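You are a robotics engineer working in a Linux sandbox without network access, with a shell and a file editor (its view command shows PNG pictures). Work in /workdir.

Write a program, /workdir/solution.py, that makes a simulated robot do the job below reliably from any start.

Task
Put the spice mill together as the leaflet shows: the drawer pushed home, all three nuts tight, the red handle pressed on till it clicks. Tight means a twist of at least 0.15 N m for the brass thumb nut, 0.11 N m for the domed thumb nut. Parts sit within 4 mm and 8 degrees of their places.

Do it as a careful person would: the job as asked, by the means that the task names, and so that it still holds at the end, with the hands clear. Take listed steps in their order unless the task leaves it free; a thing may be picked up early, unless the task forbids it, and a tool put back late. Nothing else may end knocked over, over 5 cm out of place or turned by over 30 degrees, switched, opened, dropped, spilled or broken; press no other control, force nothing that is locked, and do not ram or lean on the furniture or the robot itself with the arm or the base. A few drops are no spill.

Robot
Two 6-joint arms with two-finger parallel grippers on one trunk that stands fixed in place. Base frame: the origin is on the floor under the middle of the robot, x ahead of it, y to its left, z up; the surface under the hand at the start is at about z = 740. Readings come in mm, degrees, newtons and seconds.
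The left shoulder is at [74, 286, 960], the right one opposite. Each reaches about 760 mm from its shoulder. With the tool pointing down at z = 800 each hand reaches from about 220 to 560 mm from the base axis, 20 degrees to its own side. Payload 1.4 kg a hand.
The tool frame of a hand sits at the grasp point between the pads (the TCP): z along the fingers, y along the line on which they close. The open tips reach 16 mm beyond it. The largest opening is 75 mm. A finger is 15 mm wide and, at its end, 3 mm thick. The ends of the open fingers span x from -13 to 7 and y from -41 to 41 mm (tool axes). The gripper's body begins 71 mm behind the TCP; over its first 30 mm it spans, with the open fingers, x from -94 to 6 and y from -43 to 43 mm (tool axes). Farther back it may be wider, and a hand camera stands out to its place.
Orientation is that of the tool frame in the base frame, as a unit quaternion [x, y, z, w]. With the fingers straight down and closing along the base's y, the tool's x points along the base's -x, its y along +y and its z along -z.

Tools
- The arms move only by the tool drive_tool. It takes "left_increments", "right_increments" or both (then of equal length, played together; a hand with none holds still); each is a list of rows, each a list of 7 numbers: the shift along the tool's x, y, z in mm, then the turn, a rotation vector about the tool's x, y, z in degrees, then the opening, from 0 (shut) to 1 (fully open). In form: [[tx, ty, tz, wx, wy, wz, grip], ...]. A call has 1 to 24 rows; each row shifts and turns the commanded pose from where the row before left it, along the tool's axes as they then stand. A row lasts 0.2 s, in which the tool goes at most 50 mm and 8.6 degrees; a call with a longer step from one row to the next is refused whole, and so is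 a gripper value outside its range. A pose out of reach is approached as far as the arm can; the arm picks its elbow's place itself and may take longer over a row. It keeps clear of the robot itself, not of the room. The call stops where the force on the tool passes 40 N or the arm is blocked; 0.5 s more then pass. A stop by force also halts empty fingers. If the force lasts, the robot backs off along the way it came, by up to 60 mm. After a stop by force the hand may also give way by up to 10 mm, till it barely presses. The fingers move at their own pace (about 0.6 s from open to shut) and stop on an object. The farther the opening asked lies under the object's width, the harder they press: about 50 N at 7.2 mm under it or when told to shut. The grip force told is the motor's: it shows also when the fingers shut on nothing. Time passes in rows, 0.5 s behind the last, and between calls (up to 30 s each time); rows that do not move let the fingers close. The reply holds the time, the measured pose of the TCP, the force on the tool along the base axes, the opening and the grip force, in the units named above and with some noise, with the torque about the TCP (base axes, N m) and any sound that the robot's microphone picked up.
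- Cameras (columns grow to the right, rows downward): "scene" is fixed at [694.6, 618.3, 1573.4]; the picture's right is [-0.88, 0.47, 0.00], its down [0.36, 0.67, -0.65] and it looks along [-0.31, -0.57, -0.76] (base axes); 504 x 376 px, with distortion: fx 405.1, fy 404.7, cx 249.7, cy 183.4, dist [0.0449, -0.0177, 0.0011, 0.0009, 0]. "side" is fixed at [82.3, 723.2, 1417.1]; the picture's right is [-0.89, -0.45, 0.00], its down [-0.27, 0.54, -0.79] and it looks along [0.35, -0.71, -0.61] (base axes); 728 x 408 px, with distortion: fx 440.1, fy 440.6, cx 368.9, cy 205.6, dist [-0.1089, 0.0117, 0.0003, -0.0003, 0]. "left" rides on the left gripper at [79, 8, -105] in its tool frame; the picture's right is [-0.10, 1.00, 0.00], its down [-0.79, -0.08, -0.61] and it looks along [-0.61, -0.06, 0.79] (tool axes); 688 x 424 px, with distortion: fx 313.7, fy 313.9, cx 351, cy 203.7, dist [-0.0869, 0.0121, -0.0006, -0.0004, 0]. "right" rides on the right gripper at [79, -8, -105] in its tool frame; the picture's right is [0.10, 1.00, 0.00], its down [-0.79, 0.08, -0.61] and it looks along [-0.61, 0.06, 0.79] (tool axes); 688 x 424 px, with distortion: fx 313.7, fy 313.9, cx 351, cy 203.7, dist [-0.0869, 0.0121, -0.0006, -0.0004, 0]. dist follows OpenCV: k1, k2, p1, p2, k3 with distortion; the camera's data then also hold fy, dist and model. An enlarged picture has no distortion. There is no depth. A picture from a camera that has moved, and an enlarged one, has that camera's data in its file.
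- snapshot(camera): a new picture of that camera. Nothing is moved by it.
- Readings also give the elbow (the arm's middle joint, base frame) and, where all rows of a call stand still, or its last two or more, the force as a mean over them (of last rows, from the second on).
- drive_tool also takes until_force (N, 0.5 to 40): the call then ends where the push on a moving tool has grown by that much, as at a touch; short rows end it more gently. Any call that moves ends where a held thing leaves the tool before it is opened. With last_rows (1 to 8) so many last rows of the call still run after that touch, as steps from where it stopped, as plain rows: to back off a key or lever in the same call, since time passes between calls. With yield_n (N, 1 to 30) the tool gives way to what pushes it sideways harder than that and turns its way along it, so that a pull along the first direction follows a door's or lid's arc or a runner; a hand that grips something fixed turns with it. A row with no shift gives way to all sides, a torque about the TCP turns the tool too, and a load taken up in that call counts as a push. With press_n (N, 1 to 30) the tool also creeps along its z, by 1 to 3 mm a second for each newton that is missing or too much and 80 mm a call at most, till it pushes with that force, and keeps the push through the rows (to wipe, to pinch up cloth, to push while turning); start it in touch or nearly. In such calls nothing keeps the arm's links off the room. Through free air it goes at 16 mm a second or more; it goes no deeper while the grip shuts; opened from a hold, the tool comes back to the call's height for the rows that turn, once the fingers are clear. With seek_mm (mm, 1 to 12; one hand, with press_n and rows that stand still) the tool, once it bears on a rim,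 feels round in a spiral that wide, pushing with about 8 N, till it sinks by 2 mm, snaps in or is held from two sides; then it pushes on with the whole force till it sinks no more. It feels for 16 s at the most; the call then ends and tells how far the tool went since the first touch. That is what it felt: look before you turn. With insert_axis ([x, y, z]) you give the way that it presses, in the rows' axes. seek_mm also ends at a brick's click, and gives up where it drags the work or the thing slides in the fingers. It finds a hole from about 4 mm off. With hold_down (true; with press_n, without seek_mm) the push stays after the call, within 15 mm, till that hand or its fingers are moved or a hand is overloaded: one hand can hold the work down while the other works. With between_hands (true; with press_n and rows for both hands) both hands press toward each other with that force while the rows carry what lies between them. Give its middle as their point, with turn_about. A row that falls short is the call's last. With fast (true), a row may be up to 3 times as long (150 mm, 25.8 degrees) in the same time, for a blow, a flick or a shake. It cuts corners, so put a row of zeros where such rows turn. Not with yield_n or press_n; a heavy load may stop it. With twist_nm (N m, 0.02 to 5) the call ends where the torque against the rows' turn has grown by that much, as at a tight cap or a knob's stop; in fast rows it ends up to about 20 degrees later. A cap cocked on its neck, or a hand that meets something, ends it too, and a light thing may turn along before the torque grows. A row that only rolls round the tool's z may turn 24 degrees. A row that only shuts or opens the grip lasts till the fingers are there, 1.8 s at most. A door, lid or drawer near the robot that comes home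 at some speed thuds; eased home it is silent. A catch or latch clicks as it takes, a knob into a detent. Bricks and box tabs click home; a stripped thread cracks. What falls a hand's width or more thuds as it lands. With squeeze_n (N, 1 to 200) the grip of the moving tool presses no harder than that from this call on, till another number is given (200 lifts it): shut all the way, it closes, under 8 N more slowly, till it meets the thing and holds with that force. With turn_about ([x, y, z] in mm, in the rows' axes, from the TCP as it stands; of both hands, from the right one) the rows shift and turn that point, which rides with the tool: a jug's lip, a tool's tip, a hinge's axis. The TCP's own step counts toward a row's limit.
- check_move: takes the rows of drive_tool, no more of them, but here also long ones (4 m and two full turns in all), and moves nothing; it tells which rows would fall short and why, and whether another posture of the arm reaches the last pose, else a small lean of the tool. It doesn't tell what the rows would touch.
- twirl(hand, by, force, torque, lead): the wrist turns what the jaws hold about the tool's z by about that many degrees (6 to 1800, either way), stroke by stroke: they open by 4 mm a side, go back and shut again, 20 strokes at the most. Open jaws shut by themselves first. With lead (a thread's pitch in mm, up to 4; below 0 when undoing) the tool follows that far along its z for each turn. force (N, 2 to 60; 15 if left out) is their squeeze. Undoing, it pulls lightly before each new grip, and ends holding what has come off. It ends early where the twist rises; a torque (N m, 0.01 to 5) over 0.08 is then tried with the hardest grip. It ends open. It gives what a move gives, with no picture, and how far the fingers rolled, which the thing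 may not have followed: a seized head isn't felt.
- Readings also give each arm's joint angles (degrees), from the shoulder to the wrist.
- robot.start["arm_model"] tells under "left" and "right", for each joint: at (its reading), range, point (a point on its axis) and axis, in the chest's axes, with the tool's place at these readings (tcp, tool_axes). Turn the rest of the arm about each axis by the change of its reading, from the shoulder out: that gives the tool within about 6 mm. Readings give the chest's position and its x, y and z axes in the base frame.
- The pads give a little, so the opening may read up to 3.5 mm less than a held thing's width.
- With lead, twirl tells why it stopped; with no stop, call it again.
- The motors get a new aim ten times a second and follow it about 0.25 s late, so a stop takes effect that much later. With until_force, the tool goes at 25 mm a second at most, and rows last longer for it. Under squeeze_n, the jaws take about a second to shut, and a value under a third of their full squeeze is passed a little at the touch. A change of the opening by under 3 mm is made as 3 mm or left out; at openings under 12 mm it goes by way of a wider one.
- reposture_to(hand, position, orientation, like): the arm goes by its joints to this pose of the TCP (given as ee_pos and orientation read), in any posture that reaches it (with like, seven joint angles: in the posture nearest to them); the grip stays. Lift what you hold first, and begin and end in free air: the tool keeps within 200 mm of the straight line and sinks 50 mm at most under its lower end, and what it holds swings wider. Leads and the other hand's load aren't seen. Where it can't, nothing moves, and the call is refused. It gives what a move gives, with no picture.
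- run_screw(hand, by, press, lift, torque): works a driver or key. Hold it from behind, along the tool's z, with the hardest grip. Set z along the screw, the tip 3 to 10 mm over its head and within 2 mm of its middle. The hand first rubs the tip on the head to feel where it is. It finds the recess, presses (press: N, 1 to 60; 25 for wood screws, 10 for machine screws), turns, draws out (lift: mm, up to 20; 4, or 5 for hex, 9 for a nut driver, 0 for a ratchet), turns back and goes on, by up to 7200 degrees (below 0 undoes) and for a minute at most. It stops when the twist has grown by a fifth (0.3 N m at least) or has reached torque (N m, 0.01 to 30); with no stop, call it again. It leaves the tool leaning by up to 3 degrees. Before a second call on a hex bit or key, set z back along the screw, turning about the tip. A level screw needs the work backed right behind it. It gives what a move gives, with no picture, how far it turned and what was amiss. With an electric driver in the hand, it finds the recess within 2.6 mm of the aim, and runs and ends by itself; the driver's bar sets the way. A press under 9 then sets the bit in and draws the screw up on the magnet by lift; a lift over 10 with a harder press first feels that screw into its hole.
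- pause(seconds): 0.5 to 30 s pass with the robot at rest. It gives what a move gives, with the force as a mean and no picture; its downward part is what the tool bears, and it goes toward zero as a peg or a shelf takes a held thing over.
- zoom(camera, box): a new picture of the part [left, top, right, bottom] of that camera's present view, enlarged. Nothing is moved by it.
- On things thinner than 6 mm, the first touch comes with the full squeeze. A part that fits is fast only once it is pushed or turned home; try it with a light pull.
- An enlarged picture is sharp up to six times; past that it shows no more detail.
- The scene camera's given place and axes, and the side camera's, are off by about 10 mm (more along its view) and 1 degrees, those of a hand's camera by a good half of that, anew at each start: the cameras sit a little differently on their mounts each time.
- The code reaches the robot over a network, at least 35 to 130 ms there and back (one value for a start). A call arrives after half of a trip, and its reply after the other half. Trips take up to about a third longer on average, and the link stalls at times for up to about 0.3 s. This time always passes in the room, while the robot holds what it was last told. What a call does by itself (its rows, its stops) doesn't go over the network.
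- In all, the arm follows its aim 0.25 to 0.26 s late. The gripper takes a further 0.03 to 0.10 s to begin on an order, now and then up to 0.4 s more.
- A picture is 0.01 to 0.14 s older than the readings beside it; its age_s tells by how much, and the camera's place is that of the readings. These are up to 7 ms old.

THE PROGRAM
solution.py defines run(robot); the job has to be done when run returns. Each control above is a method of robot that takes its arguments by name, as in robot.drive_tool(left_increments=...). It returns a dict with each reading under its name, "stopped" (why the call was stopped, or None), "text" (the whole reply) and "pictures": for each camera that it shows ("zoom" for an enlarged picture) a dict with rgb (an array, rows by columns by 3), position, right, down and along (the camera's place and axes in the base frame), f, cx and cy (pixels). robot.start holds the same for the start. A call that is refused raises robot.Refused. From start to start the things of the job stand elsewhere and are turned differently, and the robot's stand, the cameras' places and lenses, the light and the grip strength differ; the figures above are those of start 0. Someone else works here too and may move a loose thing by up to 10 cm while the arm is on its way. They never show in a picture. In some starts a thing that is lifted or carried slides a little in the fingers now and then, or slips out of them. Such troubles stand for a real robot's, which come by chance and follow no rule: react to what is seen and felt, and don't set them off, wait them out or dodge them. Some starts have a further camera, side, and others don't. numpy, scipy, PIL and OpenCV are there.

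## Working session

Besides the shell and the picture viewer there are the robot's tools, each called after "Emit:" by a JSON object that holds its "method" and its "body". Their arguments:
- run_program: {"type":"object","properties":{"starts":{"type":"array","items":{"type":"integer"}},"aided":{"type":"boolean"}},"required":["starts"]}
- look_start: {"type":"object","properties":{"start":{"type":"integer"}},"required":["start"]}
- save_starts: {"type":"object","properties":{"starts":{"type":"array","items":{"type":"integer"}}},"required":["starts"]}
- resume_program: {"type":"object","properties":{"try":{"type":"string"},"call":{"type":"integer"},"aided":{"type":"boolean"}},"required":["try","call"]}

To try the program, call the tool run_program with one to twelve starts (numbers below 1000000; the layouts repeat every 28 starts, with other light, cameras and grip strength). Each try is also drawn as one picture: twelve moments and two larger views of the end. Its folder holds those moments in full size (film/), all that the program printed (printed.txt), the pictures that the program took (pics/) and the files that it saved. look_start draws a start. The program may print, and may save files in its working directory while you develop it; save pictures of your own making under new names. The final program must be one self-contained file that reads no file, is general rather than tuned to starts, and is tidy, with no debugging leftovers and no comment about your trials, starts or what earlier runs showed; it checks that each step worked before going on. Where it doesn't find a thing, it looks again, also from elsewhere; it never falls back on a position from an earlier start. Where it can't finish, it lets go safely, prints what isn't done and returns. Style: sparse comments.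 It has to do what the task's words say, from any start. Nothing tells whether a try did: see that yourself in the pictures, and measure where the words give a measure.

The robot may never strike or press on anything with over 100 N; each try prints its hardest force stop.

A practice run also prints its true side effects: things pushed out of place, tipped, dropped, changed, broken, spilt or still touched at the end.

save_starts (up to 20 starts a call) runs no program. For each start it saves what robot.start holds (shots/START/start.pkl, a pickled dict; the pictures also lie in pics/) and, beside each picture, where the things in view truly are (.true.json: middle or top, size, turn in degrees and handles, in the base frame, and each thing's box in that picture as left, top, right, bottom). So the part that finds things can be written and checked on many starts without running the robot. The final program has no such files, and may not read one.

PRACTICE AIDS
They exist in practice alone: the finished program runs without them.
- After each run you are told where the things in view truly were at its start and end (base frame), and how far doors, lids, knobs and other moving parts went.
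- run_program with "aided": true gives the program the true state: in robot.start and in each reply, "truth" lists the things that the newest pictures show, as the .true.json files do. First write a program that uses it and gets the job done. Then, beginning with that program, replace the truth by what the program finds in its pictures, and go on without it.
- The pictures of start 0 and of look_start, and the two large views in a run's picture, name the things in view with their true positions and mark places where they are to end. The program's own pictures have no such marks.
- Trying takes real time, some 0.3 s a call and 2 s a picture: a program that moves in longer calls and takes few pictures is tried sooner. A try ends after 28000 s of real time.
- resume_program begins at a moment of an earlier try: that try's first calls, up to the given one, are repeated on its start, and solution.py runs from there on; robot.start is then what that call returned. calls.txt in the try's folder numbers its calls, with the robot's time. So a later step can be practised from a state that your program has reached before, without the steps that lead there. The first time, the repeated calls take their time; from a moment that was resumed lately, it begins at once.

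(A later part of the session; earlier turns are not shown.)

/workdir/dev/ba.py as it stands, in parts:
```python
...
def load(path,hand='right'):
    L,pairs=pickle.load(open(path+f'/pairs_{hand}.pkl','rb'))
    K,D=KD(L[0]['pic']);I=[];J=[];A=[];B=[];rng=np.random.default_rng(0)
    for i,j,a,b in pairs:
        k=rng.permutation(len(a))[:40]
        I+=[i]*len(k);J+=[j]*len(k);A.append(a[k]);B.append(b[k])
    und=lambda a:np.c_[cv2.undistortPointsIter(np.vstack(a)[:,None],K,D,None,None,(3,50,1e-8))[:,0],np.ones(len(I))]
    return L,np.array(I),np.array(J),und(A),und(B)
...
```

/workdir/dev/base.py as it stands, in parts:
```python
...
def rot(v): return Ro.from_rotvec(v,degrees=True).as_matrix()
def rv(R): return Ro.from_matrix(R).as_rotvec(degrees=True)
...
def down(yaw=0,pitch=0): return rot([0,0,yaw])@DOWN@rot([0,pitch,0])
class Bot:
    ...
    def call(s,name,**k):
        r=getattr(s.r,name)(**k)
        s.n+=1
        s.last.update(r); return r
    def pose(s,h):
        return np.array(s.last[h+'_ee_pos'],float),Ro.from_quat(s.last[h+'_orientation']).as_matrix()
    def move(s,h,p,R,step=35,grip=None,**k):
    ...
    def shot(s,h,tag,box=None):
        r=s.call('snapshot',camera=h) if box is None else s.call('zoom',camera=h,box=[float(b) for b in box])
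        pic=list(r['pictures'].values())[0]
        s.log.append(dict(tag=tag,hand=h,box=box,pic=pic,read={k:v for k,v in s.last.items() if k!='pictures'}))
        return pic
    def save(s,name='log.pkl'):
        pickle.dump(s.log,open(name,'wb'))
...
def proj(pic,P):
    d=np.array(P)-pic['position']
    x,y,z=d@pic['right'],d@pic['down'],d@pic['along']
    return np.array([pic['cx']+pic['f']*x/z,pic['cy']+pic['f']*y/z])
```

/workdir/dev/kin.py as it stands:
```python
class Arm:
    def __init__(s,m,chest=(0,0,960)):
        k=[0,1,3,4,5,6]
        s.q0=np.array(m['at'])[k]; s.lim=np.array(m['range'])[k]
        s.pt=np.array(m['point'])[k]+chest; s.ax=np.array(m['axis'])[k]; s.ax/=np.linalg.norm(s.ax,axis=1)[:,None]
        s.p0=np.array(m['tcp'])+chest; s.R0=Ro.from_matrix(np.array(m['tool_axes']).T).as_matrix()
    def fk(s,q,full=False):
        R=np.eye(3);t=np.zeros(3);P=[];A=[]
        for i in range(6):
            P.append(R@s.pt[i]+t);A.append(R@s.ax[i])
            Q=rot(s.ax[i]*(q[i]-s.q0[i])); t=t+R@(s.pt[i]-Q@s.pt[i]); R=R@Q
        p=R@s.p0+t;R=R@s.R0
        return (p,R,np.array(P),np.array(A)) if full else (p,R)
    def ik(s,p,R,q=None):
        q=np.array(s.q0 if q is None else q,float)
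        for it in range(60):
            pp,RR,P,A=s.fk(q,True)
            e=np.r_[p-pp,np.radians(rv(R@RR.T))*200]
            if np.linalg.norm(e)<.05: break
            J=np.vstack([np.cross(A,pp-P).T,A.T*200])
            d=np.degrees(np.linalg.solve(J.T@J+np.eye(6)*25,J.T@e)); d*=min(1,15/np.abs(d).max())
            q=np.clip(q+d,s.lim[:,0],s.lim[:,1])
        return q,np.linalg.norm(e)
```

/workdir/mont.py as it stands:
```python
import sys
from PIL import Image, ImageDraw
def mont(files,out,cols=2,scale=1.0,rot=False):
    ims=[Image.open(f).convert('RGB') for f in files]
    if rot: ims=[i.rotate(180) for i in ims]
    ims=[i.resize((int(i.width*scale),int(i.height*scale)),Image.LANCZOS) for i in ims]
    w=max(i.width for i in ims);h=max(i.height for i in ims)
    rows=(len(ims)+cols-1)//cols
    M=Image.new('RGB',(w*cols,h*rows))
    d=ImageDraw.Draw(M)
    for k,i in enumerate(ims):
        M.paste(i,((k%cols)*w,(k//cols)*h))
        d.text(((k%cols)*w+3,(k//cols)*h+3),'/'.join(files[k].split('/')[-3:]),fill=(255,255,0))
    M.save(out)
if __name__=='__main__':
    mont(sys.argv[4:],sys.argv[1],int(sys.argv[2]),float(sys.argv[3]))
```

Emit:
{"method": "run_program", "body": {"starts": [12], "aided": true}}

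```text
start 12: the program ran to its end; ended at 68 s after 71 calls; force stops 0; side effects: none; picture: runs/006_start12/film.png
truly, at the start (base frame, mm): wooden mill body middle [487.0, -19.0, 790.0], turned -83.0 degrees; mill drawer middle [322.0, -434.0, 771.0], turned 27.0 degrees; ring burr middle [430.0, 211.0, 764.0], turned -100.0 degrees; burr spindle middle [539.0, 180.0, 814.0], turned -90.0 degrees; iron hopper middle [576.0, 317.0, 775.0], turned -84.0 degrees; washer middle [329.0, 265.0, 759.0], turned -90.0 degrees; washer middle [329.0, 325.0, 759.0], turned -90.0 degrees; white spacer middle [316.0, 42.0, 746.0], turned 130.0 degrees; brass setting wheel middle [558.0, -261.0, 754.0], turned -71.0 degrees; iron crank middle [446.0, -253.0, 771.0], turned -91.0 degrees; brass thumb nut middle [335.0, -6.0, 750.0], turned -88.0 degrees; brass thumb nut middle [272.0, 243.0, 750.0], turned -114.0 degrees; domed thumb nut middle [349.0, -271.0, 761.0], turned -13.0 degrees; red crank handle middle [464.0, -556.0, 753.0], turned -82.0 degrees; green parts board middle [420.0, -300.0, 749.0], turned -91.0 degrees; cream parts board middle [439.0, 285.0, 760.0], turned -90.0 degrees
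truly, at the end (base frame, mm): wooden mill body middle [445.0, -54.0, 790.0], turned -85.0 degrees; mill drawer middle [322.0, -434.0, 771.0], turned 27.0 degrees; ring burr middle [430.0, 211.0, 764.0], turned -100.0 degrees; burr spindle middle [539.0, 180.0, 814.0], turned -90.0 degrees; iron hopper middle [576.0, 317.0, 775.0], turned -84.0 degrees; washer middle [329.0, 265.0, 759.0], turned -90.0 degrees; washer middle [329.0, 325.0, 759.0], turned -90.0 degrees; white spacer middle [316.0, 42.0, 746.0], turned 130.0 degrees; brass setting wheel middle [558.0, -261.0, 754.0], turned -71.0 degrees; iron crank middle [446.0, -253.0, 771.0], turned -91.0 degrees; brass thumb nut middle [335.0, -6.0, 750.0], turned -88.0 degrees; brass thumb nut middle [272.0, 243.0, 750.0], turned -114.0 degrees; domed thumb nut middle [349.0, -271.0, 761.0], turned -13.0 degrees; red crank handle middle [464.0, -556.0, 753.0], turned -82.0 degrees; green parts board middle [420.0, -300.0, 749.0], turned -91.0 degrees; leaflet middle [744.0, -22.0, 873.0], turned -87.0 degrees
zero [(array([-0.8, -0.5, -0.3]), 6.4), (array([-0.8, -0.5, -0.3]), 7.2)]
0 0.5 [-0.8 -0.7 -0.6  2.1  2.3  2.9] [ 2.9 -0.1  2.3]
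0 -0.5 [ 3.   2.9  2.9  1.6  1.6 -0.6] [-0.6 -0.4  0.1]
0 2 [1.2 4.4 6.3] [ 6.3 -0.3  2.9]
0 -2 [ 5.3  1.5 -0.2] [-0.2  0.8 -0. ]
1 0.5 [0.3 1.2 1.2 1.2 1.8 1.8] [-0.8  1.8 -0.6]
1 -0.5 [1.9 1.9 1.3 1.3 1.1 1.1] [-1.1  1.1 -0.1]
1 2 [2.  3.3 5. ] [-0.8  5.  -0.2]
1 -2 [4.1 2.9 1.2] [-0.1  1.2  0.5]
2 0.5 [0.5 0.7 0.7 1.5 1.6 1.6] [-0.7  1.2  1.6]
2 -0.5 [1.6 1.6 1.5 1.6 1.2 1.2] [-0.2  0.9  1.2]
2 2 [2.1 4.4 4.7] [-0.9  1.1  4.7]
2 -2 [4.4 2.3 2.2] [0.4 0.8 2.2]
[487.3 -17.2 824. ] [0.3, -0.7, 1.0]
[480.9 -23.8 820.2] [2.1, 2.2, 0.2]
[473.8 -28.7 824. ] [1.7, 2.6, 1.1]
[465.3 -36.1 827.8] [2.8, 3.1, -1.1]
[455.5 -44.2 830.8] [0.9, 1.7, 0.2]
[443.6 -53.9 832.9] [3.1, 2.0, 1.4]
[433.1 -62.4 833.9] [3.1, 2.6, 0.7]
time: 66.6
left_ee_pos: [249.1, 401.6, 999.4]
left_orientation: [-0.001, 1.0, 0.003, 0.0]
left_contact_force: [0.3, 0.1, -0.8]
left_ft_torque: [0.01, -0.02, -0.01]
left_grip_width: 75.0
left_finger_force: 0.0
left_joint angles: [-23.3, -3.9, 0.0, 103.9, 79.8, 90.4, -23.2]
left_elbow: [62.0, 301.1, 1223.0]
right_ee_pos: [433.1, -62.4, 833.9]
right_orientation: [-0.253, 0.951, 0.046, 0.171]
right_contact_force: [3.1, 2.6, 0.7]
right_ft_torque: [0.02, -0.04, -0.03]
right_grip_width: 0.0
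right_finger_force: 45.8
right_joint angles: [32.6, 34.5, 0.0, 93.3, 31.7, 91.0, 2.7]
right_elbow: [203.1, -209.1, 1177.0]
right joints allow a turn about the tool's z of: [120.0, -120.0]
chest position: [0.1, -0.0, 960.0]
chest axes: [[1.0, 0.0, 0.0], [0.0, 1.0, 0.0], [0.0, 0.0, 1.0]]
```

```bash
cd /workdir
cat > dev/e4.py <<'E'
np.set_printoptions(suppress=True,linewidth=170,precision=2)
def run(robot):
    b=Bot(robot)
    h='right'
    f=open('out.txt','w')
    cp,cR=b.pose(h)
    def path(pts,R1=None):
        nonlocal cp,cR
        rows=[]
        w=rv(cR.T@R1)/len(pts) if R1 is not None else np.zeros(3)
        for p in pts:
            rows.append([*map(float,cR.T@(p-cp)),*map(float,w),1]);cp=np.array(p,float);cR=cR@rot(w)
        b.call('drive_tool',right_increments=rows)
        e1=b.pose(h)[0]-cp
        return e1
    b.move('left',[250,400,1000],down())
    T=np.array([380.,-200,900])
    path(np.linspace(cp,T,13)[1:],down(20))
    rng=np.random.default_rng(0)
    u=lambda v:v/np.linalg.norm(v)
    for mode in ('abrupt','ease','slow','dither3','dither2','spiral'):
        E=[]
        for k in range(8):
            tg=T+rng.uniform(-10,10,3)
            s=tg+u(rng.normal(size=3))*15
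            path(np.linspace(cp,s,3)[1:])
            if mode=='abrupt': pts=[tg]
            if mode=='ease': pts=[tg+(s-tg)*a for a in (.5,.2,.05,0,0)]
            if mode=='slow': pts=[tg+(s-tg)*a for a in np.linspace(1,0,11)[1:]]
            d=np.array([.8,-.6,1.0])+np.array([.35,.8,0])*0+np.array([0,1.5,0])
            d=np.array([1.,1.2,.3])
            if mode=='dither3': pts=[tg+d*a for a in (4,-3.3,2.7,-2.2,1.7,-1.3,1,-.6,.3,0)]
            if mode=='dither2': pts=[tg+d*a for a in (3,3,-2.4,-2.4,1.8,1.8,-1.3,-1.3,.8,.8,-.4,-.4,0)]
            if mode=='spiral': pts=[tg+a*np.array([np.cos(i*1.9),np.sin(i*1.9),.5*np.cos(i*2.6)]) for i,a in enumerate(np.linspace(4,0,16))]
            e=path(pts); b.call('pause',seconds=.5)
            E.append(np.r_[e,b.pose(h)[0]-cp,rv(cR.T@b.pose(h)[1])])
        E=np.array(E);print(mode,E.mean(0),E.std(0));print(mode,'\n',E,file=f)
    for g in (1,0.6,0.3,0):
        b.move(h,b.pose(h)[0],b.pose(h)[1],grip=g); b.call('pause',seconds=1)
        b.shot(h,'grip%s'%g,[230,120,470,268]);b.shot(h,'gripw%s'%g,[110,130,590,424])
    cam=robot.start['pictures']['side']
    for g,yaw,pitch in ((1,30,0),(1,115,0),(0.3,115,0),(0.3,-60,0)):
        b.move(h,[380,-150,900],down(yaw,pitch),grip=g);b.call('pause',seconds=1)
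        p,R=b.pose(h)
        for c in ('side','scene'):
            u0=proj(robot.start['pictures'][c],p-R[:,2]*80)
            b.shot(c,'ext',[u0[0]-75,u0[1]-50,u0[0]+75,u0[1]+50])
    b.save()
E
cat dev/base.py dev/kin.py dev/e4.py > solution.py
```

```text
(no output)
```

Emit:
{"method": "run_program", "body": {"starts": [0]}}

```text
start 0: the program ran to its end; ended at 249 s after 178 calls; force stops 0; side effects: none; picture: runs/007_start0/film.png
truly, at the start (base frame, mm): wooden mill body middle [534.0, -60.0, 790.0], turned -90.0 degrees; mill drawer middle [483.0, -446.0, 771.0], turned -4.0 degrees; ring burr middle [319.0, 209.0, 759.0], turned 174.0 degrees; burr spindle middle [589.0, 130.0, 814.0], turned -90.0 degrees; iron hopper middle [471.0, 352.0, 775.0], turned 81.0 degrees; washer middle [379.0, 215.0, 759.0], turned -90.0 degrees; washer middle [379.0, 275.0, 759.0], turned -90.0 degrees; white spacer middle [306.0, -415.0, 746.0], turned -67.0 degrees; brass setting wheel middle [459.0, -250.0, 754.0], turned 72.0 degrees; iron crank middle [514.0, -307.0, 771.0], turned -90.0 degrees; brass thumb nut middle [317.0, -149.0, 750.0], turned 134.0 degrees; brass thumb nut middle [459.0, 41.0, 750.0], turned 18.0 degrees; domed thumb nut middle [441.0, -570.0, 751.0], turned -61.0 degrees; red crank handle middle [494.0, -174.0, 753.0], turned -166.0 degrees; green parts board middle [489.0, -355.0, 749.0], turned -90.0 degrees; cream parts board middle [489.0, 235.0, 760.0], turned -90.0 degrees
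truly, at the end (base frame, mm): wooden mill body middle [534.0, -60.0, 790.0], turned -90.0 degrees; mill drawer middle [483.0, -446.0, 771.0], turned -4.0 degrees; ring burr middle [319.0, 209.0, 759.0], turned 174.0 degrees; burr spindle middle [589.0, 130.0, 814.0], turned -90.0 degrees; iron hopper middle [471.0, 352.0, 775.0], turned 81.0 degrees; washer middle [379.0, 215.0, 759.0], turned -90.0 degrees; washer middle [379.0, 275.0, 759.0], turned -90.0 degrees; white spacer middle [306.0, -415.0, 746.0], turned -67.0 degrees; brass setting wheel middle [459.0, -250.0, 754.0], turned 72.0 degrees; iron crank middle [514.0, -307.0, 771.0], turned -90.0 degrees; brass thumb nut middle [317.0, -149.0, 750.0], turned 134.0 degrees; brass thumb nut middle [459.0, 41.0, 750.0], turned 18.0 degrees; domed thumb nut middle [441.0, -570.0, 751.0], turned -61.0 degrees; red crank handle middle [494.0, -174.0, 753.0], turned -166.0 degrees; green parts board middle [489.0, -355.0, 749.0], turned -90.0 degrees; cream parts board middle [489.0, 235.0, 760.0], turned -90.0 degrees
abrupt [-0.51 -0.41  0.65 -0.46 -0.58  0.64 -0.03 -0.14 -0.14] [0.98 1.02 1.42 0.97 0.97 1.46 0.06 0.36 0.04]
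ease [-0.3   0.21  0.01 -0.33  0.17  0.02 -0.06 -0.05 -0.15] [0.83 0.86 1.21 0.83 0.83 1.23 0.03 0.24 0.06]
slow [-0.36  0.43 -0.08 -0.35  0.42 -0.03 -0.04 -0.12 -0.09] [0.73 0.7  1.34 0.73 0.59 1.35 0.05 0.22 0.06]
dither3 [-0.72 -0.06 -0.27 -0.74  0.   -0.28 -0.05 -0.2  -0.12] [0.47 0.46 0.41 0.47 0.33 0.4  0.05 0.15 0.05]
dither2 [-1.79 -0.09  0.2  -1.78 -0.09  0.21 -0.03 -0.15 -0.08] [0.69 0.43 1.1  0.65 0.43 1.11 0.05 0.17 0.05]
spiral [-2.1   0.3  -0.4  -2.1   0.29 -0.4  -0.01 -0.16 -0.14] [0.66 0.34 0.72 0.66 0.34 0.75 0.04 0.14 0.04]
```

```bash
cd /workdir; sed -n '28,70p' runs/007_start0/out.txt | cut -c1-26 | paste - - - - ; Z=(runs/007_start0/pics/*_zoom.png); python3 mont.py /tmp/m.png 2 1 ${Z[@]:8:8};  python3 mont.py /tmp/m2.png 2 1 ${Z[0]} ${Z[1]} ${Z[4]} ${Z[5]} ${Z[6]} ${Z[7]}
```

```text
dither3 	 [[-1.43  0.3  -1.16 -1.43	 [-0.5  -1.1   0.13 -0.7  	 [ 0.02  0.46 -0.2   0.02 
 [-0.98  0.17 -0.11 -0.98 	 [-0.63  0.19  0.31 -0.63 	 [-1.1  -0.15 -0.36 -1.1  	 [-1.01 -0.34 -0.32 -1.01 
 [-0.11 -0.01 -0.43 -0.11 	dither2 	 [[-0.87 -0.98 -0.04 -0.87	 [-0.97 -0.2   0.61 -1.07 
 [-2.05 -0.24 -1.95 -1.95 	 [-2.46 -0.02  1.24 -2.46 	 [-1.75  0.68  1.59 -1.75 	 [-1.38  0.12 -0.83 -1.38 
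 [-1.82 -0.11 -0.05 -1.82 	 [-3.04  0.04  1.02 -2.94 	spiral 	 [[-1.62  0.27 -0.77 -1.62
 [-1.01  0.1   0.26 -1.01 	 [-3.31  0.15 -1.85 -3.31 	 [-2.28 -0.05 -0.33 -2.28 	 [-2.53 -0.15 -0.84 -2.53 
 [-1.68  0.82  0.08 -1.68 	 [-2.49  0.72 -0.37 -2.49 	 [-1.88  0.57  0.62 -1.88 	
```

View /tmp/m.png

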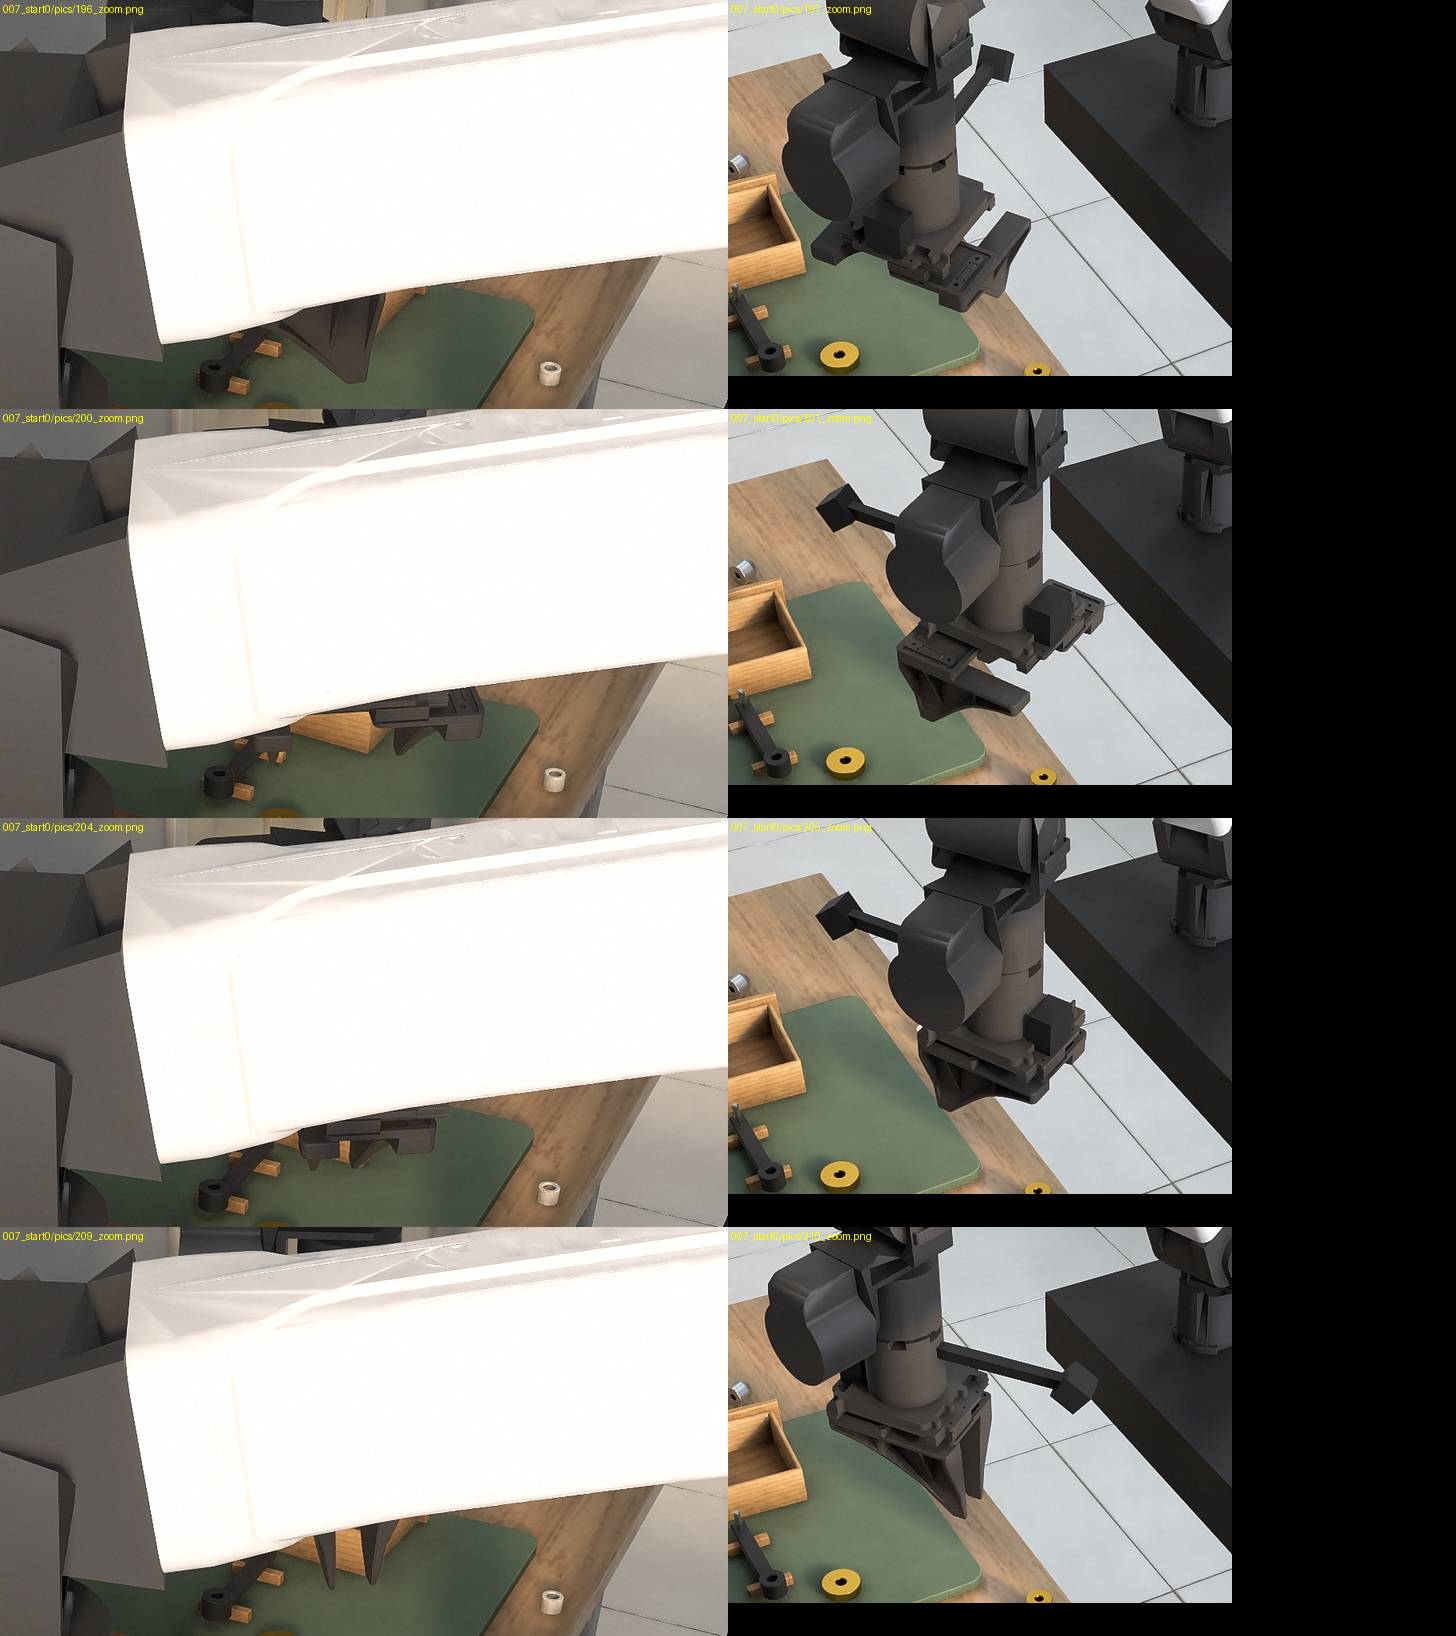

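View /tmp/m2.png

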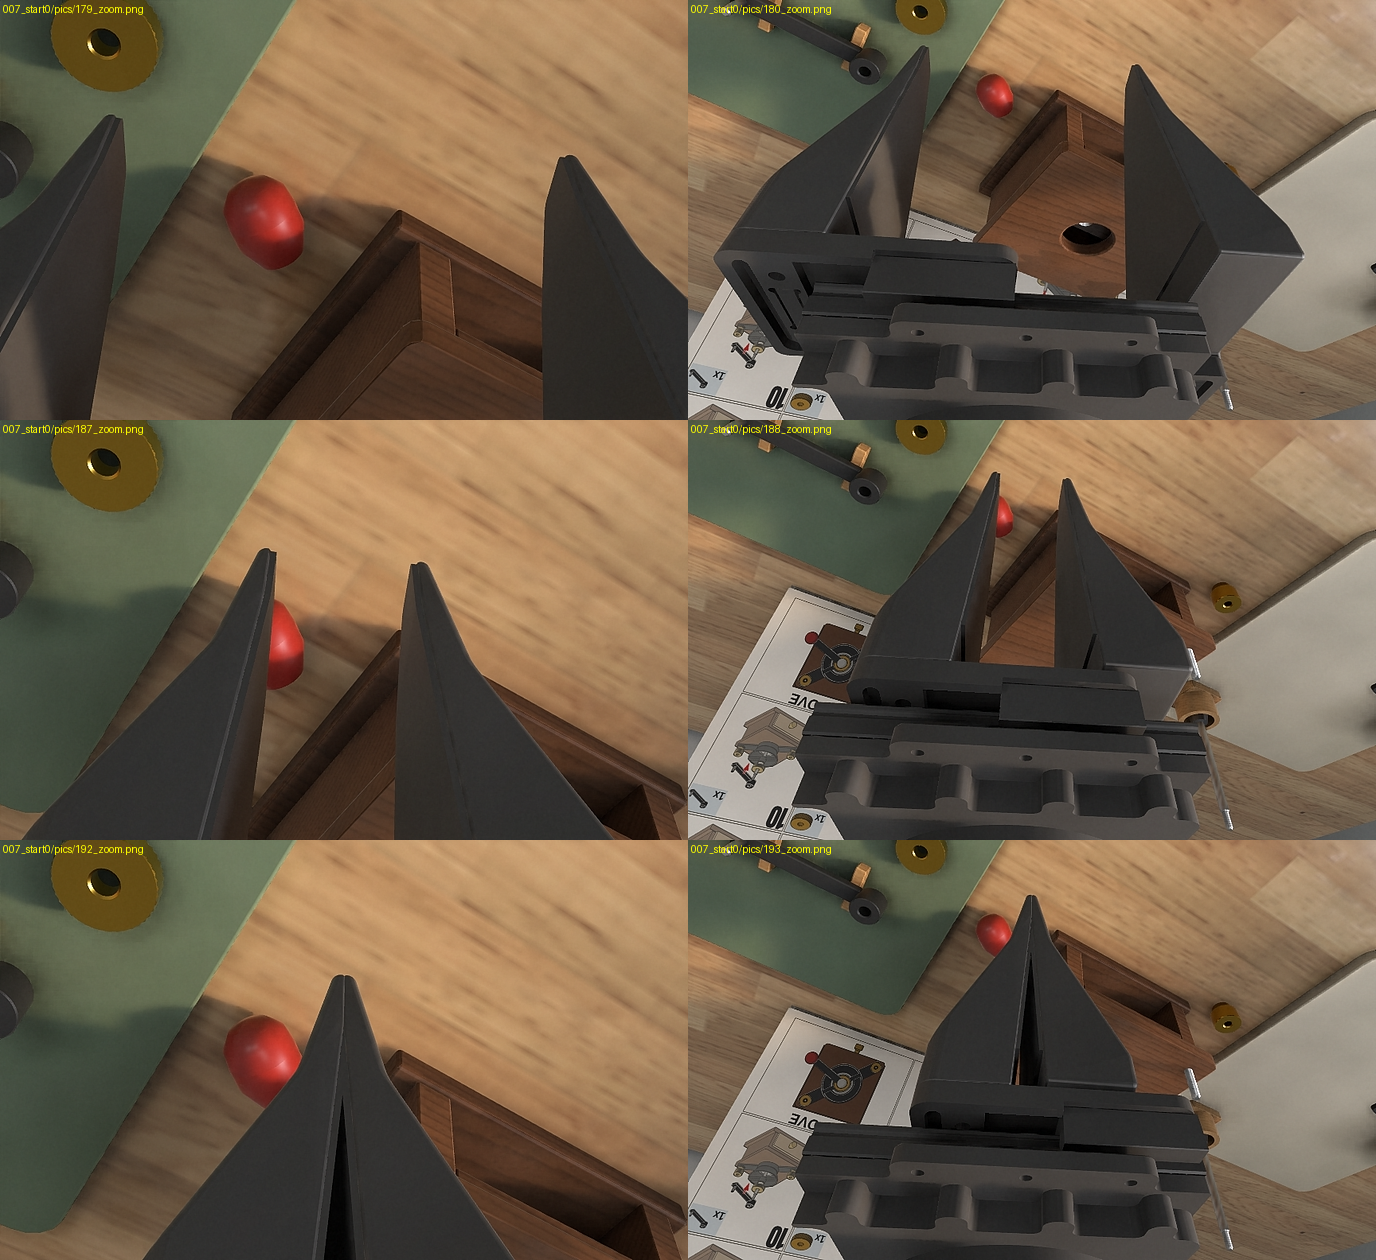

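```bash
cd /workdir; df -h . | tail -1; mkdir -p src; cat > src/a_core.py <<'E'
"""Assembles the spice mill. Lengths are in mm, angles in degrees, poses are 4x4 matrices."""
import itertools

import cv2
import numpy as np

TABLE = 740.0
UP = np.array([0.0, 0.0, 1.0])


class Trouble(Exception):
    """A step did not work out."""


# ---------------------------------------------------------------- geometry

def rot(v):
    return cv2.Rodrigues(np.radians(np.asarray(v, float)))[0]


def rotvec(R):
    return np.degrees(cv2.Rodrigues(np.ascontiguousarray(R[:3, :3]))[0].ravel())


def frame(p=(0, 0, 0), R=None):
    T = np.eye(4)
    T[:3, 3] = p
    if R is not None:
        T[:3, :3] = R
    return T


def shift(x=0.0, y=0.0, z=0.0):
    return frame((x, y, z))


def turn(x=0.0, y=0.0, z=0.0):
    return frame(R=rot((x, y, z)))


def twist(x):
    return frame(x[:3], rot(x[3:]))


def inv(T):
    return frame(-T[:3, :3].T @ T[:3, 3], T[:3, :3].T)


def apply(T, P):
    return np.asarray(P, float) @ T[:3, :3].T + T[:3, 3]


def moved(T, d):
    return frame(T[:3, 3] + d, T[:3, :3])


def blend(A, B, t):
    return frame(A[:3, 3] + t * (B[:3, 3] - A[:3, 3]), A[:3, :3] @ rot(t * rotvec(A[:3, :3].T @ B[:3, :3])))


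def norm(v):
    return float(np.linalg.norm(v))


def unit(v):
    return np.asarray(v, float) / np.maximum(np.linalg.norm(v, axis=-1, keepdims=True), 1e-9)


def wrap(a, period=360.0):
    return (a + period / 2) % period - period / 2


def heading(v):
    return float(np.degrees(np.arctan2(v[1], v[0])))


def direction(a):
    return np.array([np.cos(np.radians(a)), np.sin(np.radians(a)), 0.0])


def angle(u, v):
    return float(np.degrees(np.arccos(np.clip(unit(u) @ unit(v), -1, 1))))


def standing(p, yaw=0.0):
    return frame(p, rot((0, 0, yaw)))


def pointing(p, yaw, lean=0.0):
    """Tool pose with the fingers down, leaning towards yaw; the camera is on the other side."""
    return frame(p, rot((0, 0, yaw)) @ rot((0, 180 - lean, 0)))


def quaternion_matrix(q):
    v, s = np.array(q[:3], float), norm(q[:3])
    return rot(unit(v) * np.degrees(2 * np.arctan2(s, q[3])))


class Kinematics:
    """Closed-form model of one arm. Angles: azimuth, shoulder, elbow, wrist pitch, wrist yaw, roll."""

    def __init__(self, model, chest):
        point, at = np.array(model['point']) + chest, model['at']
        self.sign = np.sign(model['axis'][0][2])
        self.base = np.array([*point[0, :2], point[1, 2]])
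        self.out = norm(point[1, :2] - point[0, :2])
        self.upper, self.fore = norm(point[3] - point[1]), norm(point[4] - point[3])
        self.bend = at[1] + at[3] - angle(point[4] - point[3], UP)
        link = direction(self.sign * at[0]) * np.sin(np.radians(sum(at[1:5]))) + UP * np.cos(np.radians(sum(at[1:5])))
        self.link = (point[5] - point[4]) @ link
        self.tcp = np.array(model['tool_axes']) @ (np.array(model['tcp']) + chest - point[4] - self.link * link)
        self.tcp[1] = 0.0
        ends = np.array(model['range'])[[0, 1, 3, 4, 5, 6]] - np.array([0, 0, 0, 0, 90, 0])[:, None]
        self.limits = np.sort(ends * np.array([self.sign, 1, 1, 1, self.sign, self.sign])[:, None], axis=1)

    def plane(self, a):
        """Elbow, wrist pitch axis and wrist centre as (outwards, up) from the base."""
        t = np.radians([a[1], a[1] + a[2] - self.bend, a[1] + a[2] + a[3]])
        steps = np.c_[np.sin(t), np.cos(t)] * np.array([[self.upper], [self.fore], [self.link]])
        return np.cumsum(steps, axis=0) + (self.out, 0)

    def forward(self, a):
        r, z = self.plane(a)[2]
        R = rot((0, 0, a[0])) @ rot((0, a[1] + a[2] + a[3], 0)) @ rot((a[4], 0, 0)) @ rot((0, 0, a[5]))
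        return frame(self.base + r * direction(a[0]) + z * UP + R @ self.tcp, R)

    def inverse(self, T):
        w = T[:3, 3] - T[:3, :3] @ self.tcp - self.base
        azimuth = heading(w)
        R = rot((0, 0, -azimuth)) @ T[:3, :3]
        pitch = np.arctan2(R[0, 2], R[2, 2]) % (2 * np.pi)
        r, z = norm(w[:2]) - self.out - self.link * np.sin(pitch), w[2] - self.link * np.cos(pitch)
        c = (r * r + z * z - self.upper ** 2 - self.fore ** 2) / (2 * self.upper * self.fore)
        if abs(c) > 1:
            return None
        elbow = np.arccos(c)
        shoulder = np.arctan2(r, z) - np.arctan2(self.fore * np.sin(elbow), self.upper + self.fore * c)
        shoulder, elbow, pitch, yaw, roll = np.degrees(
            [shoulder, elbow, pitch, -np.arcsin(np.clip(R[1, 2], -1, 1)), np.arctan2(R[1, 0], R[1, 1])])
        return np.array([azimuth, shoulder, elbow + self.bend, pitch - shoulder - elbow - self.bend, yaw, roll])

    def slack(self, a):
        """Degrees to the nearest joint limit or to a stretched elbow."""
        return min((a - self.limits[:, 0]).min(), (self.limits[:, 1] - a).min(), a[2] - self.bend - 18)

    def levers(self, a):
        """Horizontal levers by which the arm's weight bends its shoulder, elbow and wrist."""
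        elbow, pitch, wrist = self.plane(a)[:, 0]
        hand = wrist + 45 * np.sin(np.radians(a[1] + a[2] + a[3]))
        return np.array([0, (elbow + pitch - 500) / 500, (hand - elbow - 250) / 250, (hand - pitch) / 100, 0, 0])


# ---------------------------------------------------------------- pictures

class View:
    """A picture and the pose of the camera that took it."""

    def __init__(self, picture):
        self.rgb = picture['rgb']
        self.size = np.array(self.rgb.shape[1::-1])
        self.f = np.array([picture['f'], picture.get('fy', picture['f'])])
        self.centre = np.array([picture['cx'], picture['cy']])
        self.dist = np.array(picture.get('dist', np.zeros(5)), float)
        u, _, vt = np.linalg.svd(np.array([picture['right'], picture['down'], picture['along']]).T)
        self.pose = self.given = frame(picture['position'], u @ vt)
        self.tool, self.width = None, None
        self.log = cv2.GaussianBlur(np.log(self.rgb.astype(np.float32) + 25), (0, 0), 0.9)

    def project(self, P):
        d = apply(inv(self.pose), P)
        ahead = d[..., 2:] > 1
        p = d[..., :2] / np.where(ahead, d[..., 2:], 1)
        r2 = (p * p).sum(-1, keepdims=True)
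        if self.dist.any():
            k1, k2, p1, p2 = self.dist[:4]
            p = p * (1 + k1 * r2 + k2 * r2 * r2 + 2 * (p @ (p2, p1))[..., None]) + r2 * (p2, p1)
        return np.where(ahead & (r2 < 2.5), p * self.f + self.centre, -1e4)

    def rays(self, uv):
        """Directions in the camera's own axes."""
        p = (np.asarray(uv, float).reshape(-1, 1, 2) - self.centre) / self.f
        p = cv2.undistortPointsIter(p, np.eye(3), self.dist, None, None, (3, 30, 1e-7))[:, 0]
        return np.c_[p, np.ones(len(p))]

    def inside(self, uv, margin=0):
        return ((uv >= margin) & (uv <= self.size - 1 - margin)).all(-1)

    def sample(self, image, uv):
        return cv2.remap(image, uv.astype(np.float32), None, cv2.INTER_LINEAR, borderMode=cv2.BORDER_REPLICATE)


# ---------------------------------------------------------------- one hand

class Hand:
    """One arm with its gripper and camera. Poses going in and out are true ones, not readings."""

    def __init__(self, robot, name):
        self.robot, self.name, self.reply = robot, name, robot.start
        self.kin = Kinematics(robot.start['arm_model'][name], np.array(robot.start['chest position']))
        self.offsets = np.zeros(6)
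        self.sag = np.zeros(6)
        self.mount = np.eye(4)
        self.tip = np.eye(4)
        self.lens = View(robot.start['pictures'][name])
        self.nominal = inv(self.reading) @ self.lens.given
        self.aim = self.reading
        self.grip = 1.0
        self.load = None

    @property
    def reading(self):
        return frame(self.reply[self.name + '_ee_pos'], quaternion_matrix(self.reply[self.name + '_orientation']))

    @property
    def pose(self):
        return self.flange(self.reading) @ self.tip

    @property
    def width(self):
        return self.reply[self.name + '_grip_width']

    @property
    def force(self):
        return np.array(self.reply[self.name + '_contact_force'])

    @property
    def camera(self):
        """The camera's pose in the tool frame."""
        return inv(self.tip) @ self.nominal @ self.mount

    def flange(self, reading, play=0.0):
        a = self.kin.inverse(reading)
        if a is None:
            return reading
        return self.kin.forward(a + self.offsets + self.sag * self.kin.levers(a) + (0, 0, 0, 0, play, 0))

    def angles(self, T):
        """The joint readings at which the tool is truly at T, or None."""
        a = self.kin.inverse(T @ inv(self.tip))
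        return None if a is None else a - self.offsets - self.sag * self.kin.levers(a - self.offsets)

    def pose_at(self, a):
        return self.kin.forward(a + self.offsets + self.sag * self.kin.levers(a)) @ self.tip

    def slack(self, T):
        a = self.angles(T)
        return -99.0 if a is None else self.kin.slack(a)

    def command(self, T):
        a = self.angles(T)
        if a is None:
            raise Trouble('a pose is out of the %s arm\'s reach' % self.name)
        return self.kin.forward(a)

    def call(self, control, **arguments):
        self.reply = getattr(self.robot, control)(**arguments)
        return self.reply

    def drive(self, aims, **options):
        """Plays one row for each aim (given as a reading) and returns why it stopped, if it did."""
        rows = []
        for aim in aims:
            step = inv(self.aim) @ aim
            count = int(max(norm(step[:3, 3]) / 48, norm(rotvec(step)) / 8.3)) + 1
            for k in range(count, 0, -1):
                goal = blend(self.aim, aim, 1 / k)
                step, self.aim = inv(self.aim) @ goal, goal
                rows.append([*map(float, step[:3, 3]), *map(float, rotvec(step)), float(self.grip)])
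        for k in range(0, len(rows), 24):
            reply = self.call('drive_tool', **{self.name + '_increments': rows[k:k + 24]}, **options)
            if reply['stopped']:
                break
        if reply['stopped'] or 'press_n' in options or norm(self.aim[:3, 3] - self.reading[:3, 3]) > 12:
            self.aim = self.reading
        return reply['stopped']

    def line(self, T, step=25.0, **options):
        """Moves straight to T and eases into it."""
        start, goal = self.aim, self.command(T)
        count = int(max(norm(goal[:3, 3] - start[:3, 3]) / step, norm(rotvec(inv(start) @ goal)) / 7)) + 1
        shares = [*np.linspace(0, 1, count + 1)[1:-1], 1 - 0.3 / count, 1.0]
        return self.drive([blend(start, goal, t) for t in shares], **options)

    def settle(self, T, tolerance=0.7, tries=3, swing=4.0):
        """Comes to rest at T. A dying sway shakes the joints out of their friction."""
        goal = self.command(T)
        outwards = unit((goal[:3, 3] - self.kin.base) * (1, 1, 0))
        sway = outwards * 1.1 + np.cross(UP, outwards) * 0.8 + UP * 0.3
        for _ in range(tries):
            if norm(goal[:3, 3] - self.reading[:3, 3]) < tolerance and norm(rotvec(inv(goal) @ self.reading)) < 1:
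                break
            self.drive([moved(goal, sway * swing * k) for k in (1, -0.82, 0.67, -0.55, 0.42, -0.32, 0.25, -0.15, 0.07, 0)])
            self.aim = blend(goal, self.reading, 0.7)

    def fingers(self, width, **options):
        self.grip = float(np.clip(width / 75, 0, 1))
        self.drive([self.aim] * 2, **options)
        return self.width

    def look(self, points=None, pad=6.0):
        """Takes a picture, enlarged round the given points if there are any."""
        if points is None:
            picture = self.robot.snapshot(camera=self.name)['pictures'][self.name]
        else:
            self.lens.pose = self.pose @ self.camera
            uv = self.lens.project(points)
            reach = pad * self.lens.f[0] / norm(np.mean(points, axis=0) - self.lens.pose[:3, 3])
            low, high = np.clip([uv.min(0) - reach, uv.max(0) + reach], 0, self.lens.size)
            half = self.lens.size / 2 * np.clip(((high - low) / self.lens.size).max(), 1 / 6, 0.98)
            middle = np.clip((low + high) / 2, half, self.lens.size - half)
            box = [int(round(v)) for v in (*(middle - half), *(middle + half))]
            picture = self.robot.zoom(camera=self.name, box=box)['pictures']['zoom']
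        view = View(picture)
        view.hand, view.width, view.reading = self, self.width, view.given @ inv(self.nominal)
        return self.locate(view)

    def locate(self, view, play=0.0):
        view.tool = self.flange(view.reading, play) @ self.tip
        view.pose = view.tool @ self.camera
        return view

    def swing(self, path):
        """Moves through a list of joint angles."""
        aims, a = [], self.kin.inverse(self.aim)
        a = path[0] if a is None else a
        for b in path:
            A, B = self.kin.forward(a), self.kin.forward(b)
            count = int(max(norm(B[:3, 3] - A[:3, 3]) / 38, np.abs(b - a).max() / 8, norm(rotvec(inv(A) @ B)) / 7.5)) + 1
            shares = list(np.linspace(0, 1, count + 1)[1:])
            if b is path[-1]:
                shares.insert(-1, 1 - 0.3 / count)
            aims += [self.kin.forward(a + (b - a) * t) for t in shares]
            a = b
        return self.drive(aims)
E
cat > dev/rec.py <<'E'
# development only: records the robot's replies for offline replay
import pickle as _pk, time as _time, builtins as _bi
class Recorder:
    def __init__(s, robot):
        s._r=robot; s.Refused=robot.Refused; s.start=robot.start; s.calls=0; s.truth=robot.start.get('truth'); s.now=0
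        s._f=open('calls.pkl','wb'); s._put('start',{},robot.start)
    def _put(s,name,k,r):
        r=dict(r)
        r['pictures']={c:{a:b for a,b in p.items() if a!='rgb'} for c,p in r.get('pictures',{}).items()}
        _pk.dump((name,k,r),s._f); s._f.flush()
    def __getattr__(s,name):
        def f(**k):
            try: r=getattr(s._r,name)(**k)
            except s.Refused as e:
                s._put(name,k,{'refused':str(e)}); raise
            s.calls+=1; s._put(name,k,r); s.truth=r.get('truth',s.truth); s.now=r.get('time',s.now)
            return r
        return f
_LOG=[None,None]
def note(*a):
    if _LOG[0] is None: _LOG[0]=open('out.txt','w')
    r=_LOG[1]
    _bi.print('[%d %.0fs]'%(r.calls,r.now) if r is not None else '',*[np.round(x,2) if isinstance(x,(np.ndarray,float,np.floating)) else x for x in a],file=_LOG[0],flush=True)
np.set_printoptions(suppress=True,linewidth=170,precision=2)
def truth(robot,name):
    return [t for t in robot.start['truth'] if name in t['name']]
E
cat > dev/e5.py <<'E'
SURVEY=((250,-560,930,-25,0),(410,-540,925,-75,0),(430,-420,925,45,0),(250,-340,925,10,-8),(380,-300,945,0,15),
        (430,-230,925,-65,0),(330,-260,905,105,0),(420,-110,925,75,0),(250,-130,930,25,0),(330,-30,935,-20,0))
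def run(robot):
    robot=_LOG[1]=Recorder(robot)
    H={n:Hand(robot,n) for n in ('left','right')}
    park=lambda h:h.swing([h.angles(pointing((250,-h.kin.sign*430,1000),-h.kin.sign*20))])
    for n in ('right','left'):
        h=H[n];s=h.kin.sign;park(H['left' if n=='right' else 'right'])
        for k,(x,y,z,yaw,lean) in enumerate(SURVEY):
            y=y if s>0 else -y-(100 if y<-500 else 50 if y<-400 else 0)
            a=h.angles(pointing((x,y,z),s*yaw,lean))
            st=h.swing([a]);h.look();note('survey',n,k,st,h.kin.slack(a))
            if k==3:
                for w in (75,30,0,75):
                    h.fingers(w)
                    if w==75 and h.width<74: h.fingers(w)
                    h.look(apply(h.pose,[[0,-48,-25],[0,48,-25],[0,-40,16],[0,40,16]]));note('fingers',n,h.width)
                    if w==0: h.fingers(75);break
    T={t['name']:t for t in robot.truth}
    last='left'
    for name,rad in (('iron hopper',90),('washer',14),('ring burr',32),('burr spindle',65),('brass thumb nut',18),('wooden mill body',95),('red crank handle',20),('brass setting wheel',22),('iron crank',56),('mill drawer',80),('domed thumb nut',18),('white spacer',14)):
        ts=truth(robot,name)
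        if not ts: continue
        c=np.array(ts[0]['centre'])
        n='left' if c[1]>0 else 'right'
        h=H[n]
        if n!=last: park(H[last]);last=n
        az=heading(c-h.kin.base);done=0
        for dy,lean in ((0,0),(70,10),(-60,25),(20,35),(-20,20),(0,30),(35,20)):
            R=pointing(c,az+dy,lean)
            cam=R@h.camera
            ray=cam[:3,:3]@unit([0,-.3,1])
            for dist in (max(170,rad*3),200,230,260,290,320):
                P=moved(R,c-ray*max(dist,rad*2.8)-cam[:3,3])
                if min(P[2,3],(P@h.camera)[2,3]-10)>(900 if c[0]>430 or rad>60 else 830) and h.slack(P)>3: break
            else: continue
            def high(T):
                a=h.angles(T)
                while h.pose_at(a)[2,3]<935: a=a+[0,-2,0,1,0,0]
                return a
            st=h.swing([high(h.pose),high(P),h.angles(P)])
            h.look(c[None],rad+14);note('close',name,n,st)
            done+=1
            if done==3: break
E
cat src/a_core.py dev/rec.py dev/e5.py > solution.py; cat > dev/t2.py <<'E'
import pickle
exec(open('solution.py').read())
class R: pass
r=R();r.start=pickle.load(open('shots/0/start.pkl','rb'))
for n in ('left','right'):
    h=Hand(r,n);k=h.kin;print(k.__dict__);a=k.inverse(h.reading);print(a,r.start[n+'_joint angles'],k.forward(a)-h.reading)
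    s=k.sign
    for x,y,z,yaw,lean in SURVEY:
        y=y if s>0 else -y-(100 if y<-500 else 50 if y<-400 else 0)
        a=h.angles(pointing((x,y,z),s*yaw,lean));print(a,k.slack(a))
E
python3 dev/t2.py
```

```text
/dev/vda        252G  1.8G   80G   3% /
{'sign': np.float64(-1.0), 'base': array([ 59.9, 299.9, 960. ]), 'out': 20.01224625073358, 'upper': 263.9732372798425, 'fore': 252.24618926754866, 'bend': 13.771582503744014, 'link': np.float64(74.02065135780819), 'tcp': array([ 43.93,   0.  , 166.3 ]), 'limits': array([[-173.,  148.],
       [ -88.,  118.],
       [   2.,  175.],
       [ -88.,   88.],
       [ -88.,   88.],
       [-118.,  118.]])}
[-44.31  17.4   82.51  80.09  -0.16 -44.08] [44.3, 17.4, 0.0, 82.5, 80.0, 90.1, 44.1] [[-0.  0. -0. -0.]
 [-0.  0.  0.  0.]
 [ 0.  0. -0.  0.]
 [ 0.  0.  0.  0.]]
[ 37.85   5.31 110.48  64.21   0.    12.85] 23.788429492600613
[ 26.79  30.42  78.42  71.16  -0.   -48.21] 16.844534957539395
[ 5.56 29.97 79.11 70.92  0.   50.56] 17.082164822879818
[  6.37   0.87 118.31  68.5   -2.25  16.21] 19.499110703987384
[  0.02   6.6  104.85  53.55   0.     0.02] 34.454195104554415
[ -4.43  26.89  83.74  69.37  -0.   -69.43] 18.628946075276147
[-17.65   2.55 119.33  58.12   0.    87.35] 29.877074670751355
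[-32.02  38.93  64.84  76.22   0.    42.98] 11.775915645537452
[-39.34   6.62 109.03  64.36  -0.   -14.34] 23.643312894550633
[-39.3   29.64  77.35  73.02  -0.   -59.3 ] 14.980863718392541
{'sign': np.float64(1.0), 'base': array([  59.9, -300.1,  960. ]), 'out': 20.02623279601035, 'upper': 263.9437250627489, 'fore': 252.31688409616982, 'bend': 13.764286204894688, 'link': np.float64(74.0137922480875), 'tcp': array([ 44.03,   0.  , 166.29]), 'limits': array([[-148.,  173.],
       [ -88.,  118.],
       [   2.,  175.],
       [ -88.,   88.],
       [ -88.,   88.],
       [-118.,  118.]])}
[10.18 15.17 85.53 79.27 -0.11 10.41] [10.2, 15.1, 0.0, 85.6, 79.3, 89.9, 10.4] [[-0.  0.  0.  0.]
 [ 0.  0.  0.  0.]
 [-0.  0.  0. -0.]
 [ 0.  0.  0.  0.]]
[-50.45  20.31  91.94  67.75  -0.   -25.45] 20.249657966269353
[-38.    45.15  54.26  80.59   0.    37.  ] 7.41035134362258
[-12.48  31.85  76.2   71.94  -0.   -57.48] 16.05815049015537
[ -6.31   0.87 118.3   68.51   2.24 -16.16] 19.486805192302754
[  0.02   6.6  104.83  53.56   0.     0.02] 34.43649688226995
[ 4.44 26.88 83.74 69.38  0.   69.44] 18.62099851618494
[ 17.71   2.54 119.32  58.14  -0.   -87.29] 29.86281485355717
[ 32.05  38.96  64.78  76.25  -0.   -42.95] 11.747643936111544
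[ 39.37   6.65 108.98  64.37   0.    14.37] 23.627136617590978
[39.31 29.66 77.3  73.04  0.   59.31] 14.958290760440121
```

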